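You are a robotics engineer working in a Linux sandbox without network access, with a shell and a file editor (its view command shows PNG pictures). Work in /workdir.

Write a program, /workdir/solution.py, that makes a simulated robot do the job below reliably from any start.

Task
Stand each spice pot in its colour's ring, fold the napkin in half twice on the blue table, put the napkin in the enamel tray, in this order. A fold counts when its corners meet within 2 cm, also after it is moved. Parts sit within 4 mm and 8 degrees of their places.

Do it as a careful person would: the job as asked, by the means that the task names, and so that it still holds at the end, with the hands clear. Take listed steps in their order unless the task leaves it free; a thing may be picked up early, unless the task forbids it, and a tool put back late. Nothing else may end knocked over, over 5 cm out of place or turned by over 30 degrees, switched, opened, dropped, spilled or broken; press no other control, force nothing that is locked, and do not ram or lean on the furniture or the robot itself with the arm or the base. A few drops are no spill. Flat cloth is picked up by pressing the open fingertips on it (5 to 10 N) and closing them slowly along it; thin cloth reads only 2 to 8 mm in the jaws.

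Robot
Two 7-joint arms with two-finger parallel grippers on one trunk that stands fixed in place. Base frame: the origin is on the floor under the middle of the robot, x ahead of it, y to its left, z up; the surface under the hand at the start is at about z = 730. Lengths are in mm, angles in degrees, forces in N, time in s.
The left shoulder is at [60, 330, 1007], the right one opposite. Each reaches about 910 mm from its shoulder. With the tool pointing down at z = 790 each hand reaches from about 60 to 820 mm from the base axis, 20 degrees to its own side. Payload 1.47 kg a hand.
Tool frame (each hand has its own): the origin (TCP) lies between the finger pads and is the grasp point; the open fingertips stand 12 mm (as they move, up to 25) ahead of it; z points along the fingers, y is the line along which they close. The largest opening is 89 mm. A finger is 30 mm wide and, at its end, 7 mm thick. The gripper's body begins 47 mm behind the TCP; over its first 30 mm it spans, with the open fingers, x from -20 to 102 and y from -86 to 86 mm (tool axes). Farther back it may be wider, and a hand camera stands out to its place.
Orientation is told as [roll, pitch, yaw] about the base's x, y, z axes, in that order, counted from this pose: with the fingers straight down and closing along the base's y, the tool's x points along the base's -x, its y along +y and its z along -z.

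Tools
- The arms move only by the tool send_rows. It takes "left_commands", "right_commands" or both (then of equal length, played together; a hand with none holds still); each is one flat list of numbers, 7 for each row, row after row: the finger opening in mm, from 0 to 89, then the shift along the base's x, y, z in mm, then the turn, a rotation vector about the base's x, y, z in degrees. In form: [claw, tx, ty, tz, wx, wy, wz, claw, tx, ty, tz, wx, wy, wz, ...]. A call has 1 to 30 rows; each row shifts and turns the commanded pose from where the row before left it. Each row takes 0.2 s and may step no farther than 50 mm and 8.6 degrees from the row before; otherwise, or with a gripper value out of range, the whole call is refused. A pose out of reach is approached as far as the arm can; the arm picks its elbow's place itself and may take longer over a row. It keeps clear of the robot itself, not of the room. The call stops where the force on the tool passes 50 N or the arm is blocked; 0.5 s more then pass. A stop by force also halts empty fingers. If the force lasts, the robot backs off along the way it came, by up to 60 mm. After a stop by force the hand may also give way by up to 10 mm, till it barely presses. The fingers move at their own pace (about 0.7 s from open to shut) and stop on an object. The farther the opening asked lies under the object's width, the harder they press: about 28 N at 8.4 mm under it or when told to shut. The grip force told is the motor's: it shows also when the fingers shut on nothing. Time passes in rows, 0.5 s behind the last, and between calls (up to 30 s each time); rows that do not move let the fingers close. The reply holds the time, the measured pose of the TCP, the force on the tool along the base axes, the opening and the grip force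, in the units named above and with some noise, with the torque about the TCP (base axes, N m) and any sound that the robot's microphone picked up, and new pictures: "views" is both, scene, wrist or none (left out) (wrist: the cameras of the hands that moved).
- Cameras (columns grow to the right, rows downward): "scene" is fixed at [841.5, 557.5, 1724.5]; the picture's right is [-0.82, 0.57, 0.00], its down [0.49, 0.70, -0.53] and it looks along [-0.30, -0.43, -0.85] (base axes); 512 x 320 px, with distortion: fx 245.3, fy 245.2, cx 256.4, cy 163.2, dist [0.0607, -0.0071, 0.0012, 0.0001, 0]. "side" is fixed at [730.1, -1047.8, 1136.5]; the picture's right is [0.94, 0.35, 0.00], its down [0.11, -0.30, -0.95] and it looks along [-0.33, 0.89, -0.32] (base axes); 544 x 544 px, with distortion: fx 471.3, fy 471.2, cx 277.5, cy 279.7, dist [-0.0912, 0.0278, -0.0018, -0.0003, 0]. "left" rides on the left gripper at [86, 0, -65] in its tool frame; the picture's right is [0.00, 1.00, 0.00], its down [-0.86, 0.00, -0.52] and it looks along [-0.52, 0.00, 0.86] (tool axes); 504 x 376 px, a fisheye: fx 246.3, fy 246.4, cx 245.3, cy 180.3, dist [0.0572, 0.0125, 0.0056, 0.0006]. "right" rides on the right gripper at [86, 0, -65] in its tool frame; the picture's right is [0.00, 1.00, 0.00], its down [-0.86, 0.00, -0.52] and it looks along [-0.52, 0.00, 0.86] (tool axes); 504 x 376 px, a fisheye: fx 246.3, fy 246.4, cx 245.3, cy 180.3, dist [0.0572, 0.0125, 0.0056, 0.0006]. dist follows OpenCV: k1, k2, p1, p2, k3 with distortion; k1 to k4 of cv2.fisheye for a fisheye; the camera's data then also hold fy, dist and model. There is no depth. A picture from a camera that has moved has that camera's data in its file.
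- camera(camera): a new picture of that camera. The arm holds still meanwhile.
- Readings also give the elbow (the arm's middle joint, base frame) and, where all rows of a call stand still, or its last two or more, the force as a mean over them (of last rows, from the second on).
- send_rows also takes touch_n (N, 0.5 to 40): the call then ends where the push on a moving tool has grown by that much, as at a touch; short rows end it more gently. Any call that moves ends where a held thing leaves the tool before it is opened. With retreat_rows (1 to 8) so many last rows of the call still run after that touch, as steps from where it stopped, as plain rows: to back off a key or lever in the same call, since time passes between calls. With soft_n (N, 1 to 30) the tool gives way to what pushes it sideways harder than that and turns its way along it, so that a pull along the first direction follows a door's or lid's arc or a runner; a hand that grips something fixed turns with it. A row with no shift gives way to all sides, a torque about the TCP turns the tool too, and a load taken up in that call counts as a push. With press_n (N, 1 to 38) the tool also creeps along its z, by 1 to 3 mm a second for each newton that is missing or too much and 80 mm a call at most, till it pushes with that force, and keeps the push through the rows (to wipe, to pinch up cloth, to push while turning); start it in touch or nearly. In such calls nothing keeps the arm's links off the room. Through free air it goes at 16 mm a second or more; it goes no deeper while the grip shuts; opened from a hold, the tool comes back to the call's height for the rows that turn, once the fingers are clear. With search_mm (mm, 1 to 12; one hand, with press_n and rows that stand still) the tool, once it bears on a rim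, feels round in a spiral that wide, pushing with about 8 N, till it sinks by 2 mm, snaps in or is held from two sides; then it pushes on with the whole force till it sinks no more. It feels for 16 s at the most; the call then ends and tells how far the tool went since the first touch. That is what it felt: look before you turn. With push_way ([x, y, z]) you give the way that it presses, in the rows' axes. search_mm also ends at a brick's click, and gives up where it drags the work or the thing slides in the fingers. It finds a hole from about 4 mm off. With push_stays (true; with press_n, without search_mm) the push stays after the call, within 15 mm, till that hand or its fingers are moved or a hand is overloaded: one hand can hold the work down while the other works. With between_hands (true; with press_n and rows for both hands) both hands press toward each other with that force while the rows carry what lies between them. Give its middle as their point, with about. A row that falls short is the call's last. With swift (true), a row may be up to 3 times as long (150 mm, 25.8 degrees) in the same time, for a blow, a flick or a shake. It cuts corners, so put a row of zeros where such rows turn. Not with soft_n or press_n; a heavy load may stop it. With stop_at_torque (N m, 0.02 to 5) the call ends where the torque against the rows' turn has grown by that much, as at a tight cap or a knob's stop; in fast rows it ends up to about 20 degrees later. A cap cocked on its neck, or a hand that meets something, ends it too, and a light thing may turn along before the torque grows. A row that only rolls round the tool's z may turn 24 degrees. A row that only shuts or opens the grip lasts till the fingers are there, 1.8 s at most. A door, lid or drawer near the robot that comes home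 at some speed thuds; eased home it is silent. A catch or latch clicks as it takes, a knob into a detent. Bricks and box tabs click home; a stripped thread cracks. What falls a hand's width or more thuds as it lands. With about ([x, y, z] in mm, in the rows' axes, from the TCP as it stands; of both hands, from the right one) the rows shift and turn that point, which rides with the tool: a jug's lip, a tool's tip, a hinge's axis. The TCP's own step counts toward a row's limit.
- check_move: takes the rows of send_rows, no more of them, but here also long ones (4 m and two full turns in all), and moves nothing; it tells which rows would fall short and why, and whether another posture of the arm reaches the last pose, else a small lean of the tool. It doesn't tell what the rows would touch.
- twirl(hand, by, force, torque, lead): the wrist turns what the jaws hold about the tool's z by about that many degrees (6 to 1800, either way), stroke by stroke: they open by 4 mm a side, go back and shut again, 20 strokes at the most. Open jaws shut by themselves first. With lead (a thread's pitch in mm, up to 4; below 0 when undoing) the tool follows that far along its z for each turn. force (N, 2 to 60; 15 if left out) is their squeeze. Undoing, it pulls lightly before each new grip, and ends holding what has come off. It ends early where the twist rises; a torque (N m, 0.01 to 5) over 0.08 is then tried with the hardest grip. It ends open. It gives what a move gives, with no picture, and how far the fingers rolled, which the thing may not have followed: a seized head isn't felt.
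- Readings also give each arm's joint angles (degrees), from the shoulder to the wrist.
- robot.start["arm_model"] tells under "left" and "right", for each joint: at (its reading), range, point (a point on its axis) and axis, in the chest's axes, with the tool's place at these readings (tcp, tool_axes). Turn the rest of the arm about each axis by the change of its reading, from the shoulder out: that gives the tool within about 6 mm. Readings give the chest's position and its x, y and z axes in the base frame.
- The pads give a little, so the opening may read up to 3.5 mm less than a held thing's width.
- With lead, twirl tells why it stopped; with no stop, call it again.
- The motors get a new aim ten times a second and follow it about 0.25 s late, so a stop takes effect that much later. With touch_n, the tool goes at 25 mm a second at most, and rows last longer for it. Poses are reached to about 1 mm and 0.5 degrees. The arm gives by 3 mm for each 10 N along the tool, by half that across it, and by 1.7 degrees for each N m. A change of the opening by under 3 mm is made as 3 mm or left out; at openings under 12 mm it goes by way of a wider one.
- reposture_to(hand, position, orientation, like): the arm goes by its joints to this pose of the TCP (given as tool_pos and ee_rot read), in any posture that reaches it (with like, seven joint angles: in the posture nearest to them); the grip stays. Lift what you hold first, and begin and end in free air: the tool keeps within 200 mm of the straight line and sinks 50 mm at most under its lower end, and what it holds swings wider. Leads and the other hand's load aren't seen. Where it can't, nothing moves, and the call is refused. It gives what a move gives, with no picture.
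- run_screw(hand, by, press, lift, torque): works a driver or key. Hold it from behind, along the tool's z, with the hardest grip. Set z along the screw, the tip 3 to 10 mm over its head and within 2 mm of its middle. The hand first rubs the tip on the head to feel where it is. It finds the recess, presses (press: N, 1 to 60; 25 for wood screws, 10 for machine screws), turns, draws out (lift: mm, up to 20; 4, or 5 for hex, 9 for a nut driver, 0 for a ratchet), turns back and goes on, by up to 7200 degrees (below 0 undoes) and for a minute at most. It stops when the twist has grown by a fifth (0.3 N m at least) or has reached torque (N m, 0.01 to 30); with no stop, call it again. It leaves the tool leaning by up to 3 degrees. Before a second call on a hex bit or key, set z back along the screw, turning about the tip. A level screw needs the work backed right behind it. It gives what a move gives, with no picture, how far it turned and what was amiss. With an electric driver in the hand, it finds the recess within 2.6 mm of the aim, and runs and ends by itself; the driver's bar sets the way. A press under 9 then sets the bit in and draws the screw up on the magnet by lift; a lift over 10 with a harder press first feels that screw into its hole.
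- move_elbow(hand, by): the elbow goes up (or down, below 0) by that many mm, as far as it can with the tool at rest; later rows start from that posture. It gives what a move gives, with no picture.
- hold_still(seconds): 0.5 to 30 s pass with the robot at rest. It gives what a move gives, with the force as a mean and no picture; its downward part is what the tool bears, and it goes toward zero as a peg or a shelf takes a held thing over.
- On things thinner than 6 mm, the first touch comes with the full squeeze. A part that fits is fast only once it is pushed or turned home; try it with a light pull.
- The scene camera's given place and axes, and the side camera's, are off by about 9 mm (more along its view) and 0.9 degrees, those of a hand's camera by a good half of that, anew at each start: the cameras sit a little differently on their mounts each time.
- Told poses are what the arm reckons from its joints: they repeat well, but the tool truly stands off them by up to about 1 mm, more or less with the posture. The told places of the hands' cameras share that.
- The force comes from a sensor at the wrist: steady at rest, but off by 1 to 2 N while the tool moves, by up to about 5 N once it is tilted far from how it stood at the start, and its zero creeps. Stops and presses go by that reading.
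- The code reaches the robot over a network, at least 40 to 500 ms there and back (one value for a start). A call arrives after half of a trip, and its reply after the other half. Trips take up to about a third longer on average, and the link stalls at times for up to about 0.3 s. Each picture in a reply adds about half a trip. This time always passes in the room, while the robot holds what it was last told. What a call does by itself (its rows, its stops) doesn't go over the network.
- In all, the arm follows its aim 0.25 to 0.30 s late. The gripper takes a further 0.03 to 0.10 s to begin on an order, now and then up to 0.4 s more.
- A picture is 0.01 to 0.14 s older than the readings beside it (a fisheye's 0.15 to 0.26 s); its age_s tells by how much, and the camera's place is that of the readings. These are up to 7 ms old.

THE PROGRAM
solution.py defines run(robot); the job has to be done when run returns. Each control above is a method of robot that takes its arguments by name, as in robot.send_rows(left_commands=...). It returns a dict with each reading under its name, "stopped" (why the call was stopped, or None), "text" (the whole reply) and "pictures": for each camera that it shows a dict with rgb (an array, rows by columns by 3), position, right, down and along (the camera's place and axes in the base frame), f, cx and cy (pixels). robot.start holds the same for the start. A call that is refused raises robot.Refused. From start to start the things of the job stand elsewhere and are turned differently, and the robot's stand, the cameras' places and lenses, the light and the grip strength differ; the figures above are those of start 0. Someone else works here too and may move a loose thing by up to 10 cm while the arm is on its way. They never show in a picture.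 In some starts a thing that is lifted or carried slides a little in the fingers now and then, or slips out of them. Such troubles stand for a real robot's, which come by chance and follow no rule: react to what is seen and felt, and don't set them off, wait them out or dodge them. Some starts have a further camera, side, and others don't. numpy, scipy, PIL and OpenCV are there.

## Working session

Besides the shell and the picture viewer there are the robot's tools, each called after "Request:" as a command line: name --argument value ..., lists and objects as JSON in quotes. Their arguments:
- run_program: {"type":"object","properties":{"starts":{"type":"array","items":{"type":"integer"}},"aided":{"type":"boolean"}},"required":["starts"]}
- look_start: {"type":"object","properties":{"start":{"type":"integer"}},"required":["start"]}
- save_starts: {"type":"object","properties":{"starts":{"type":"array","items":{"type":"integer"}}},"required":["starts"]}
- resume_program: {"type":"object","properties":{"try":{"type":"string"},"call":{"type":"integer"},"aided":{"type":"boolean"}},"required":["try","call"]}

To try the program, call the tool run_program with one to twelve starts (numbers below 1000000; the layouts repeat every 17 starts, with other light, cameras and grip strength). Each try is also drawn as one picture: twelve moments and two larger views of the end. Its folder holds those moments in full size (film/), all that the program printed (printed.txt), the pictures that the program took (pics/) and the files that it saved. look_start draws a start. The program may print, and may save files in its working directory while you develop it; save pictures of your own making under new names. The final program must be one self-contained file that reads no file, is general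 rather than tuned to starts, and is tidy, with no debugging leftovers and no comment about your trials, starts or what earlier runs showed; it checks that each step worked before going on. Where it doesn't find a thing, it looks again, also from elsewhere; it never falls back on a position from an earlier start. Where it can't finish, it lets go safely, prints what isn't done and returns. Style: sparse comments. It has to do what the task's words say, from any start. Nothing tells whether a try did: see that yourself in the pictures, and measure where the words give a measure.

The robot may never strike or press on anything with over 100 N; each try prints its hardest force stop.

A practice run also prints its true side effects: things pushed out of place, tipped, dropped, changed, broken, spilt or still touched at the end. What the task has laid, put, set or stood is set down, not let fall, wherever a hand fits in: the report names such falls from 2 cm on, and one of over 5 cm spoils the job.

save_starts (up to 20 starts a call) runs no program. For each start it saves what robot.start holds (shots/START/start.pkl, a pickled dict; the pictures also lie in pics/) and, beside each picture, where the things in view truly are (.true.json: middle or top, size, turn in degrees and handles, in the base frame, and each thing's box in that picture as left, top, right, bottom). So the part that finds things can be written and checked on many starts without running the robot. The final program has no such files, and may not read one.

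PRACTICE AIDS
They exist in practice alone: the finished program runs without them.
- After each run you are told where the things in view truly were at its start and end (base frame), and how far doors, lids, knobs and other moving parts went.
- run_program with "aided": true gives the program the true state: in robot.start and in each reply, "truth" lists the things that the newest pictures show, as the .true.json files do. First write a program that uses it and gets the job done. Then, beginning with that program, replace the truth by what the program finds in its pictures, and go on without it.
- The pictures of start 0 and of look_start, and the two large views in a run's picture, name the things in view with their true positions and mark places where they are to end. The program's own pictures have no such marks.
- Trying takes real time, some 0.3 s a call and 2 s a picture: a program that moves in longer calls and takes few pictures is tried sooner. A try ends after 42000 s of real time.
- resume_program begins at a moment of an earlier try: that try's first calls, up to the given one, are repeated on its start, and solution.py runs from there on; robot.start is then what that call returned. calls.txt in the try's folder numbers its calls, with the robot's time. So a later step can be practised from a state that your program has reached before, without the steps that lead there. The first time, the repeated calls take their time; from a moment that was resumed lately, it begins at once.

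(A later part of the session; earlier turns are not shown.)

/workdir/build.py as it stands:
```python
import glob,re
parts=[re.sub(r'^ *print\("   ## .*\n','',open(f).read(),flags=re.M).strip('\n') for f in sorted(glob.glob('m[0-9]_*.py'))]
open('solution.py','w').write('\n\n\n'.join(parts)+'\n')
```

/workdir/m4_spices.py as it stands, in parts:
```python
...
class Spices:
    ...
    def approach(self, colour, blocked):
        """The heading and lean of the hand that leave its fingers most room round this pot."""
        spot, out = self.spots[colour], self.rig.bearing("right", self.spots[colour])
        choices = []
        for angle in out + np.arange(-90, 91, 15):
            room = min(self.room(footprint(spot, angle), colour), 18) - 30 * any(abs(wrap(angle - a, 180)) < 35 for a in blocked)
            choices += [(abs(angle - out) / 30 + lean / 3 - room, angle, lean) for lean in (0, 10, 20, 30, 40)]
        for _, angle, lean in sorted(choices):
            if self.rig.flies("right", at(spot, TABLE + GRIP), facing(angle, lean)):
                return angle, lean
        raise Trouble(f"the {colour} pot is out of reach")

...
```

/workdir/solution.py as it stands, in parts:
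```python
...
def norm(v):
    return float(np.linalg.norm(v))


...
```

```bash
cd /workdir; sed -i 's|lean / 3 - room, angle, lean) for lean in (0, 10, 20, 30, 40)\]|lean / 3 + 60 * (lean > 40) - room, angle, lean) for lean in (0, 10, 20, 30, 40, 52)]|' m4_spices.py; python3 build.py; python3 -c "import solution"; diff sol_175.py solution.py; cp solution.py sol_176.py
```

```text
650c650
<             choices += [(abs(angle - out) / 30 + lean / 3 - room, angle, lean) for lean in (0, 10, 20, 30, 40)]
---
>             choices += [(abs(angle - out) / 30 + lean / 3 + 60 * (lean > 40) - room, angle, lean) for lean in (0, 10, 20, 30, 40, 52)]
```

Request:
run_program --starts '[2074,2075,2076,2077,2078,2079,2080]'

```text
start 2074: the program ran to its end; ended at 1639 s after 790 calls; force stops 1, the hardest at 56 N; side effects: none; picture: runs/176_start2074/film.png
truly, at the start (base frame, mm): spice stand middle [447.0, -171.0, 743.0], turned -123.0 degrees; salt pot middle [770.0, -473.0, 758.0], turned 158.0 degrees; pepper pot middle [609.0, -325.0, 758.0], turned -73.0 degrees; chilli pot middle [518.0, -535.0, 758.0], turned -17.0 degrees; turmeric pot middle [613.0, -380.0, 758.0], turned -84.0 degrees; coriander pot middle [519.0, -387.0, 758.0], turned -47.0 degrees; cumin pot middle [634.0, -497.0, 758.0], turned -143.0 degrees; ginger pot middle [623.0, -446.0, 758.0], turned 89.0 degrees; cloves pot middle [365.0, -483.0, 758.0], turned 134.0 degrees; napkin middle [670.0, 318.0, 749.0], its own corners [[560.0, 372.0, 735.0], [618.0, 172.0, 735.0], [775.0, 237.0, 735.0], [717.0, 450.0, 735.0]], 39% lying open; blue table top [640.0, -5.0, 730.0], turned -90.0 degrees; linen tray top [673.0, 318.0, 734.0], turned -67.0 degrees; folded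 teal t-shirt middle [778.0, -312.0, 761.0], turned -89.0 degrees; folded teal t-shirt middle [789.0, -319.0, 740.0], turned -91.0 degrees; enamel tray middle [673.0, 318.0, 742.0], turned -67.0 degrees; yellow t-shirt middle [730.0, 3.0, 763.0], its own corners (two of the hem, then the upper outer ends) [[677.0, -76.0, 732.0], [657.0, 99.0, 735.0], [725.0, 70.0, 731.0], [733.0, -19.0, 731.0]], the middle of its top edge [747.0, 67.0, 732.0], 18% lying open
truly, at the end (base frame, mm): spice stand middle [447.0, -171.0, 743.0], turned -123.0 degrees; salt pot middle [418.0, -216.0, 770.0], turned 137.0 degrees; pepper pot middle [464.0, -223.0, 770.0], turned 4.0 degrees; chilli pot middle [497.0, -190.0, 770.0], turned 77.0 degrees; turmeric pot middle [493.0, -143.0, 770.0], turned -138.0 degrees; coriander pot middle [453.0, -118.0, 770.0], turned -47.0 degrees; cumin pot middle [409.0, -133.0, 770.0], turned -38.0 degrees; ginger pot middle [393.0, -176.0, 770.0], turned -134.0 degrees; cloves pot middle [447.0, -172.0, 770.0], turned 138.0 degrees; napkin middle [445.0, 107.0, 733.0], its own corners [[611.0, -49.0, 731.0], [620.0, 219.0, 735.0], [308.0, 292.0, 731.0], [289.0, -36.0, 731.0]], 91% lying open; blue table top [640.0, -5.0, 730.0], turned -90.0 degrees; linen tray top [673.0, 317.0, 734.0], turned -67.0 degrees; inner sleeve middle [470.0, -715.0, 767.0], turned 0.0 degrees; enamel tray middle [673.0, 317.0, 742.0], turned -67.0 degrees
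truly, parts that move: door lever turns from 0 (shut) to 40 (open) degrees: -0 at the start, -0 to -0 on the way, -0 at the end
Trouble: the napkin's corners have drifted apart in the tray
Stopped at 1054 s: stopped in row 3 (left hand): the force on the tool passed its limit at 56 N (the readings are from after the stop); the commanded pose is now the measured one
Trouble: the napkin could not be spread out
Trouble: the napkin could not be spread out
Not done: the napkin is not folded in the tray: the napkin could not be spread out

start 2075: the program ran to its end; ended at 749 s after 415 calls; force stops 0; side effects: none; picture: runs/176_start2075/film.png
truly, at the start (base frame, mm): spice stand middle [430.0, -190.0, 743.0], turned -162.0 degrees; salt pot middle [369.0, -513.0, 758.0], turned 169.0 degrees; pepper pot middle [512.0, -602.0, 758.0], turned 67.0 degrees; chilli pot middle [677.0, -535.0, 758.0], turned 113.0 degrees; turmeric pot middle [590.0, -491.0, 758.0], turned 59.0 degrees; coriander pot middle [648.0, -642.0, 758.0], turned 180.0 degrees; cumin pot middle [545.0, -371.0, 758.0], turned -108.0 degrees; ginger pot middle [601.0, -375.0, 758.0], turned 157.0 degrees; cloves pot middle [387.0, -441.0, 758.0], turned -31.0 degrees; napkin middle [481.0, 248.0, 749.0], its own corners [[373.0, 306.0, 735.0], [423.0, 103.0, 735.0], [582.0, 163.0, 735.0], [532.0, 378.0, 735.0]], 39% lying open; blue table top [640.0, -55.0, 730.0], turned -90.0 degrees; linen tray top [484.0, 248.0, 734.0], turned -69.0 degrees; enamel tray middle [484.0, 248.0, 742.0], turned -69.0 degrees; yellow t-shirt middle [730.0, -47.0, 763.0], its own corners (two of the hem, then the upper outer ends) [[677.0, -126.0, 732.0], [657.0, 49.0, 735.0],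 [725.0, 20.0, 731.0], [733.0, -69.0, 731.0]], the middle of its top edge [747.0, 17.0, 732.0], 18% lying open; folded teal t-shirt middle [778.0, -362.0, 761.0], turned -89.0 degrees; folded teal t-shirt middle [789.0, -369.0, 740.0], turned -91.0 degrees
truly, at the end (base frame, mm): spice stand middle [430.0, -190.0, 743.0], turned -162.0 degrees; salt pot middle [379.0, -206.0, 770.0], turned -53.0 degrees; pepper pot middle [410.0, -240.0, 770.0], turned 78.0 degrees; chilli pot middle [458.0, -236.0, 770.0], turned 162.0 degrees; turmeric pot middle [484.0, -197.0, 770.0], turned 158.0 degrees; coriander pot middle [470.0, -153.0, 770.0], turned 161.0 degrees; cumin pot middle [425.0, -137.0, 770.0], turned -99.0 degrees; ginger pot middle [386.0, -160.0, 770.0], turned -142.0 degrees; cloves pot middle [430.0, -190.0, 770.0], turned 9.0 degrees; napkin middle [475.0, 249.0, 739.0], its own corners [[576.0, 198.0, 739.0], [572.0, 195.0, 738.0], [578.0, 200.0, 739.0], [578.0, 209.0, 735.0]], 26% lying open; blue table top [640.0, -55.0, 730.0], turned -90.0 degrees; linen tray top [484.0, 248.0, 734.0], turned -69.0 degrees; enamel tray middle [484.0, 248.0, 742.0], turned -69.0 degrees
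truly, parts that move: door lever turns from 0 (shut) to 40 (open) degrees: -0 at the start, -0 to -0 on the way, -0 at the end
Trouble: the napkin slipped from the fingers
Done.

start 2076: the program ran to its end; ended at 633 s after 365 calls; force stops 0; side effects: none; picture: runs/176_start2076/film.png
truly, at the start (base frame, mm): spice stand middle [514.0, -298.0, 743.0], turned 176.0 degrees; salt pot middle [367.0, -503.0, 758.0], turned -76.0 degrees; pepper pot middle [532.0, -655.0, 758.0], turned 164.0 degrees; chilli pot middle [541.0, -731.0, 758.0], turned -15.0 degrees; turmeric pot middle [614.0, -700.0, 758.0], turned -127.0 degrees; coriander pot middle [454.0, -649.0, 758.0], turned 37.0 degrees; cumin pot middle [535.0, -518.0, 758.0], turned -99.0 degrees; ginger pot middle [603.0, -558.0, 758.0], turned 146.0 degrees; cloves pot middle [541.0, -454.0, 758.0], turned 142.0 degrees; napkin middle [522.0, 131.0, 749.0], its own corners [[462.0, 237.0, 735.0], [395.0, 40.0, 735.0], [561.0, 4.0, 735.0], [635.0, 212.0, 735.0]], 39% lying open; blue table top [640.0, -155.0, 730.0], turned -90.0 degrees; linen tray top [524.0, 129.0, 734.0], turned -102.0 degrees; enamel tray middle [524.0, 129.0, 742.0], turned -102.0 degrees; yellow t-shirt middle [730.0, -147.0, 763.0], its own corners (two of the hem, then the upper outer ends) [[677.0, -226.0, 732.0], [657.0, -51.0, 735.0], [725.0, -80.0, 731.0], [733.0, -169.0, 731.0]], the middle of its top edge [747.0, -83.0, 732.0], 18% lying open; folded teal t-shirt middle [778.0, -462.0, 761.0], turned -89.0 degrees; folded teal t-shirt middle [789.0, -469.0, 740.0], turned -91.0 degrees
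truly, at the end (base frame, mm): spice stand middle [514.0, -295.0, 743.0], turned 176.0 degrees; salt pot middle [460.0, -292.0, 770.0], turned 39.0 degrees; pepper pot middle [477.0, -334.0, 770.0], turned 157.0 degrees; chilli pot middle [523.0, -347.0, 770.0], turned 34.0 degrees; turmeric pot middle [561.0, -322.0, 770.0], turned -33.0 degrees; coriander pot middle [564.0, -274.0, 770.0], turned 6.0 degrees; cumin pot middle [531.0, -244.0, 770.0], turned -96.0 degrees; ginger pot middle [484.0, -250.0, 770.0], turned -156.0 degrees; cloves pot middle [514.0, -294.0, 770.0], turned -153.0 degrees; napkin middle [537.0, 137.0, 740.0], its own corners [[621.0, 55.0, 736.0], [615.0, 55.0, 735.0], [619.0, 61.0, 735.0], [622.0, 64.0, 735.0]], 25% lying open; blue table top [640.0, -155.0, 730.0], turned -90.0 degrees; linen tray top [524.0, 130.0, 734.0], turned -102.0 degrees; enamel tray middle [524.0, 130.0, 742.0], turned -102.0 degrees; door lever middle [-41.0, 632.0, 1021.0], turned to -0.0 degrees (shut 0.0, open 40.0)
truly, parts that move: door lever turns from 0 (shut) to 40 (open) degrees: -0 at the start, -0 to -0 on the way, -0 at the end
Done.

start 2077: the program ran to its end; ended at 1281 s after 690 calls; force stops 0; side effects: none; picture: runs/176_start2077/film.png
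truly, at the start (base frame, mm): spice stand middle [390.0, -183.0, 743.0], turned 6.0 degrees; salt pot middle [488.0, -391.0, 758.0], turned -141.0 degrees; pepper pot middle [768.0, -523.0, 758.0], turned 43.0 degrees; chilli pot middle [565.0, -371.0, 758.0], turned 77.0 degrees; turmeric pot middle [519.0, -450.0, 758.0], turned -23.0 degrees; coriander pot middle [756.0, -445.0, 758.0], turned 155.0 degrees; cumin pot middle [599.0, -298.0, 758.0], turned 87.0 degrees; ginger pot middle [693.0, -508.0, 758.0], turned -118.0 degrees; cloves pot middle [334.0, -470.0, 758.0], turned 138.0 degrees; napkin middle [630.0, 366.0, 749.0], its own corners [[510.0, 392.0, 735.0], [613.0, 211.0, 735.0], [750.0, 311.0, 735.0], [644.0, 505.0, 735.0]], 40% lying open; blue table top [640.0, 45.0, 730.0], turned -90.0 degrees; linen tray top [632.0, 366.0, 734.0], turned -53.0 degrees; inner sleeve middle [470.0, -665.0, 767.0], turned 0.0 degrees; flame spreader middle [455.0, -760.0, 743.0], turned 0.0 degrees; outer sleeve middle [580.0, -695.0, 764.0], turned 0.0 degrees; filler cap middle [480.0, -840.0, 740.0], turned 0.0 degrees
truly, at the end (base frame, mm): spice stand middle [389.0, -183.0, 743.0], turned 6.0 degrees; salt pot middle [444.0, -178.0, 770.0], turned -22.0 degrees; pepper pot middle [418.0, -137.0, 770.0], turned 27.0 degrees; chilli pot middle [371.0, -132.0, 770.0], turned 111.0 degrees; turmeric pot middle [339.0, -165.0, 770.0], turned 153.0 degrees; coriander pot middle [343.0, -211.0, 770.0], turned 107.0 degrees; cumin pot middle [383.0, -236.0, 770.0], turned 82.0 degrees; ginger pot middle [428.0, -221.0, 770.0], turned -57.0 degrees; cloves pot middle [389.0, -184.0, 770.0], turned -170.0 degrees; napkin middle [622.0, 370.0, 739.0], its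 own corners [[733.0, 357.0, 738.0], [732.0, 348.0, 739.0], [736.0, 351.0, 736.0], [733.0, 354.0, 735.0]], 26% lying open; blue table top [640.0, 45.0, 730.0], turned -90.0 degrees; linen tray top [631.0, 367.0, 734.0], turned -54.0 degrees; inner sleeve middle [470.0, -665.0, 767.0], turned 0.0 degrees; enamel tray middle [631.0, 367.0, 742.0], turned -54.0 degrees
Trouble: the blue pot slipped from the fingers
Trouble: the red pot slipped from the fingers
Trouble: a pot was lost on its way
Trouble: a pot was lost on its way
Done.

start 2078: the program ran to its end; ended at 1118 s after 572 calls; force stops 0; side effects: none; picture: runs/176_start2078/film.png
truly, at the start (base frame, mm): spice stand middle [520.0, -180.0, 743.0], turned -102.0 degrees; salt pot middle [390.0, -400.0, 758.0], turned -60.0 degrees; pepper pot middle [666.0, -608.0, 758.0], turned 136.0 degrees; chilli pot middle [706.0, -662.0, 758.0], turned -178.0 degrees; turmeric pot middle [277.0, -411.0, 758.0], turned 178.0 degrees; coriander pot middle [477.0, -438.0, 758.0], turned -130.0 degrees; cumin pot middle [597.0, -519.0, 758.0], turned 158.0 degrees; ginger pot middle [571.0, -632.0, 758.0], turned -41.0 degrees; cloves pot middle [288.0, -592.0, 758.0], turned 51.0 degrees; napkin middle [491.0, 373.0, 749.0], its own corners [[404.0, 459.0, 735.0], [394.0, 251.0, 735.0], [563.0, 262.0, 735.0], [578.0, 482.0, 735.0]], 39% lying open; blue table top [640.0, -55.0, 730.0], turned -90.0 degrees; linen tray top [493.0, 372.0, 734.0], turned -86.0 degrees; enamel tray middle [493.0, 372.0, 742.0], turned -86.0 degrees; yellow t-shirt middle [730.0, -47.0, 763.0], its own corners (two of the hem, then the upper outer ends) [[677.0, -126.0, 732.0], [657.0, 49.0, 735.0],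 [725.0, 20.0, 731.0], [733.0, -69.0, 731.0]], the middle of its top edge [747.0, 17.0, 732.0], 18% lying open
truly, at the end (base frame, mm): spice stand middle [520.0, -180.0, 743.0], turned -102.0 degrees; salt pot middle [509.0, -233.0, 770.0], turned -22.0 degrees; pepper pot middle [554.0, -222.0, 770.0], turned 139.0 degrees; chilli pot middle [574.0, -179.0, 770.0], turned -15.0 degrees; turmeric pot middle [552.0, -138.0, 770.0], turned 166.0 degrees; coriander pot middle [507.0, -128.0, 770.0], turned -85.0 degrees; cumin pot middle [471.0, -158.0, 770.0], turned -117.0 degrees; ginger pot middle [471.0, -204.0, 770.0], turned -22.0 degrees; cloves pot middle [519.0, -181.0, 770.0], turned 117.0 degrees; napkin middle [493.0, 374.0, 740.0], its own corners [[586.0, 310.0, 738.0], [582.0, 303.0, 736.0], [581.0, 301.0, 736.0], [581.0, 308.0, 735.0]], 26% lying open; blue table top [640.0, -55.0, 730.0], turned -90.0 degrees; linen tray top [492.0, 371.0, 734.0], turned -87.0 degrees; enamel tray middle [492.0, 371.0, 742.0], turned -87.0 degrees
Trouble: a pot was lost on its way
Trouble: a pot was lost on its way
Done.

start 2079: the program ran to its end; ended at 740 s after 372 calls; force stops 0; side effects: none; picture: runs/176_start2079/film.png
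truly, at the start (base frame, mm): spice stand middle [548.0, -306.0, 743.0], turned -89.0 degrees; salt pot middle [447.0, -472.0, 758.0], turned 93.0 degrees; pepper pot middle [526.0, -462.0, 758.0], turned -37.0 degrees; chilli pot middle [431.0, -278.0, 758.0], turned -115.0 degrees; turmeric pot middle [618.0, -467.0, 758.0], turned 65.0 degrees; coriander pot middle [743.0, -465.0, 758.0], turned -32.0 degrees; cumin pot middle [463.0, -546.0, 758.0], turned -77.0 degrees; ginger pot middle [567.0, -519.0, 758.0], turned -179.0 degrees; cloves pot middle [350.0, -302.0, 758.0], turned 116.0 degrees; napkin middle [679.0, 411.0, 749.0], its own corners [[565.0, 458.0, 735.0], [634.0, 261.0, 735.0], [787.0, 335.0, 735.0], [718.0, 545.0, 735.0]], 39% lying open; blue table top [640.0, 45.0, 730.0], turned -90.0 degrees; linen tray top [681.0, 411.0, 734.0], turned -64.0 degrees; inner sleeve middle [470.0, -665.0, 767.0], turned 0.0 degrees; flame spreader middle [455.0, -760.0, 743.0], turned 0.0 degrees; outer sleeve middle [580.0, -695.0, 764.0], turned 0.0 degrees; filler cap middle [480.0, -840.0, 740.0], turned 0.0 degrees
truly, at the end (base frame, mm): spice stand middle [548.0, -306.0, 743.0], turned -89.0 degrees; salt pot middle [549.0, -362.0, 770.0], turned 115.0 degrees; pepper pot middle [591.0, -339.0, 770.0], turned 31.0 degrees; chilli pot middle [600.0, -293.0, 770.0], turned 162.0 degrees; turmeric pot middle [570.0, -257.0, 770.0], turned 55.0 degrees; coriander pot middle [523.0, -259.0, 770.0], turned 6.0 degrees; cumin pot middle [495.0, -297.0, 770.0], turned 30.0 degrees; ginger pot middle [506.0, -342.0, 770.0], turned 137.0 degrees; cloves pot middle [548.0, -306.0, 770.0], turned 113.0 degrees; napkin middle [675.0, 415.0, 740.0],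 its own corners [[786.0, 387.0, 741.0], [784.0, 380.0, 736.0], [782.0, 381.0, 735.0], [780.0, 387.0, 735.0]], 25% lying open; blue table top [640.0, 45.0, 730.0], turned -90.0 degrees; linen tray top [680.0, 411.0, 734.0], turned -64.0 degrees; inner sleeve middle [470.0, -665.0, 767.0], turned 0.0 degrees; enamel tray middle [680.0, 411.0, 742.0], turned -64.0 degrees
Done.

start 2080: the program ran to its end; ended at 685 s after 372 calls; force stops 0; side effects: none; picture: runs/176_start2080/film.png
truly, at the start (base frame, mm): spice stand middle [494.0, -321.0, 743.0], turned 5.0 degrees; salt pot middle [272.0, -456.0, 758.0], turned -80.0 degrees; pepper pot middle [495.0, -532.0, 758.0], turned 64.0 degrees; chilli pot middle [408.0, -513.0, 758.0], turned 58.0 degrees; turmeric pot middle [505.0, -459.0, 758.0], turned 19.0 degrees; coriander pot middle [735.0, -555.0, 758.0], turned 35.0 degrees; cumin pot middle [642.0, -549.0, 758.0], turned -63.0 degrees; ginger pot middle [464.0, -597.0, 758.0], turned 33.0 degrees; cloves pot middle [565.0, -655.0, 758.0], turned 108.0 degrees; napkin middle [565.0, 315.0, 749.0], its own corners [[544.0, 436.0, 735.0], [416.0, 271.0, 735.0], [561.0, 183.0, 735.0], [699.0, 355.0, 735.0]], 39% lying open; blue table top [640.0, -55.0, 730.0], turned -90.0 degrees; linen tray top [566.0, 313.0, 734.0], turned -121.0 degrees; yellow t-shirt middle [730.0, -47.0, 763.0], its own corners (two of the hem, then the upper outer ends) [[677.0, -126.0, 732.0], [657.0, 49.0, 735.0], [725.0, 20.0, 731.0], [733.0, -69.0, 731.0]], the middle of its top edge [747.0, 17.0, 732.0], 18% lying open; folded teal t-shirt middle [778.0, -362.0, 761.0], turned -89.0 degrees; folded teal t-shirt middle [789.0, -369.0, 740.0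], turned -91.0 degrees; enamel tray middle [566.0, 313.0, 742.0], turned -121.0 degrees
truly, at the end (base frame, mm): spice stand middle [494.0, -321.0, 743.0], turned 5.0 degrees; salt pot middle [549.0, -316.0, 770.0], turned -133.0 degrees; pepper pot middle [524.0, -276.0, 770.0], turned 95.0 degrees; chilli pot middle [478.0, -270.0, 770.0], turned 102.0 degrees; turmeric pot middle [443.0, -302.0, 770.0], turned 104.0 degrees; coriander pot middle [448.0, -349.0, 770.0], turned -5.0 degrees; cumin pot middle [486.0, -375.0, 770.0], turned -51.0 degrees; ginger pot middle [532.0, -360.0, 770.0], turned 110.0 degrees; cloves pot middle [494.0, -322.0, 770.0], turned 172.0 degrees; napkin middle [575.0, 319.0, 741.0], its own corners [[623.0, 215.0, 737.0], [612.0, 215.0, 737.0], [618.0, 212.0, 735.0], [622.0, 218.0, 735.0]], 25% lying open; blue table top [640.0, -55.0, 730.0], turned -90.0 degrees; linen tray top [565.0, 310.0, 734.0], turned -122.0 degrees; enamel tray middle [565.0, 310.0, 742.0], turned -122.0 degrees
Done.
```

```bash
cd /workdir; cmp solution.py sol_176.py && echo "solution.py is the file last run"; python3 - <<'E'
import numpy as np
D={2071:([466,-259,150],[419,-231,416,-278,450,-310,497,-304,520,-262,503,-219,458,-206,465,-259],[767,119,738,758,110,739,766,111,737,770,115,735]),
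2072:([650,-391,-77],[662,-443,699,-414,699,-367,661,-337,615,-349,596,-391,617,-433,649,-390],[708,222,739,701,216,743,698,217,735,701,223,735]),
2073:([515,-252,-7],[569,-258,553,-214,510,-199,469,-222,463,-269,496,-303,544,-298,515,-251],[578,191,739,574,185,736,586,181,735,588,188,735]),
2075:([430,-190,-162],[379,-206,410,-240,458,-236,484,-197,470,-153,425,-137,386,-160,430,-190],[576,198,739,572,195,738,578,200,739,578,209,735]),
2076:([514,-295,176],[460,-292,477,-334,523,-347,561,-322,564,-274,531,-244,484,-250,514,-294],[621,55,736,615,55,735,619,61,735,622,64,735]),
2077:([389,-183,6],[444,-178,418,-137,371,-132,339,-165,343,-211,383,-236,428,-221,389,-184],[733,357,738,732,348,739,736,351,736,733,354,735]),
2078:([520,-180,-102],[509,-233,554,-222,574,-179,552,-138,507,-128,471,-158,471,-204,519,-181],[586,310,738,582,303,736,581,301,736,581,308,735]),
2079:([548,-306,-89],[549,-362,591,-339,600,-293,570,-257,523,-259,495,-297,506,-342,548,-306],[786,387,741,784,380,736,782,381,735,780,387,735]),
2080:([494,-321,5],[549,-316,524,-276,478,-270,443,-302,448,-349,486,-375,532,-360,494,-322],[623,215,737,612,215,737,618,212,735,622,218,735])}
for k,(s,p,c) in D.items():
    a=np.radians(s[2]+np.arange(7)*360/7); R=np.vstack([54*np.c_[np.cos(a),np.sin(a)],[0,0]])+s[:2]; C=np.reshape(c,(4,3))
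    print(k,'pots off by up to %.1f'%np.linalg.norm(np.reshape(p,(8,2))-R,axis=1).max(),'corners %.1f'%np.linalg.norm(C[:,None]-C,axis=2).max())
E
```

```text
solution.py is the file last run
2071 pots off by up to 1.0 corners 13.6
2072 pots off by up to 1.6 corners 11.9
2073 pots off by up to 1.0 corners 14.4
2075 pots off by up to 1.2 corners 15.5
2076 pots off by up to 1.5 corners 11.4
2077 pots off by up to 1.4 corners 9.1
2078 pots off by up to 1.4 corners 10.5
2079 pots off by up to 2.1 corners 9.4
2080 pots off by up to 1.2 corners 11.0
```

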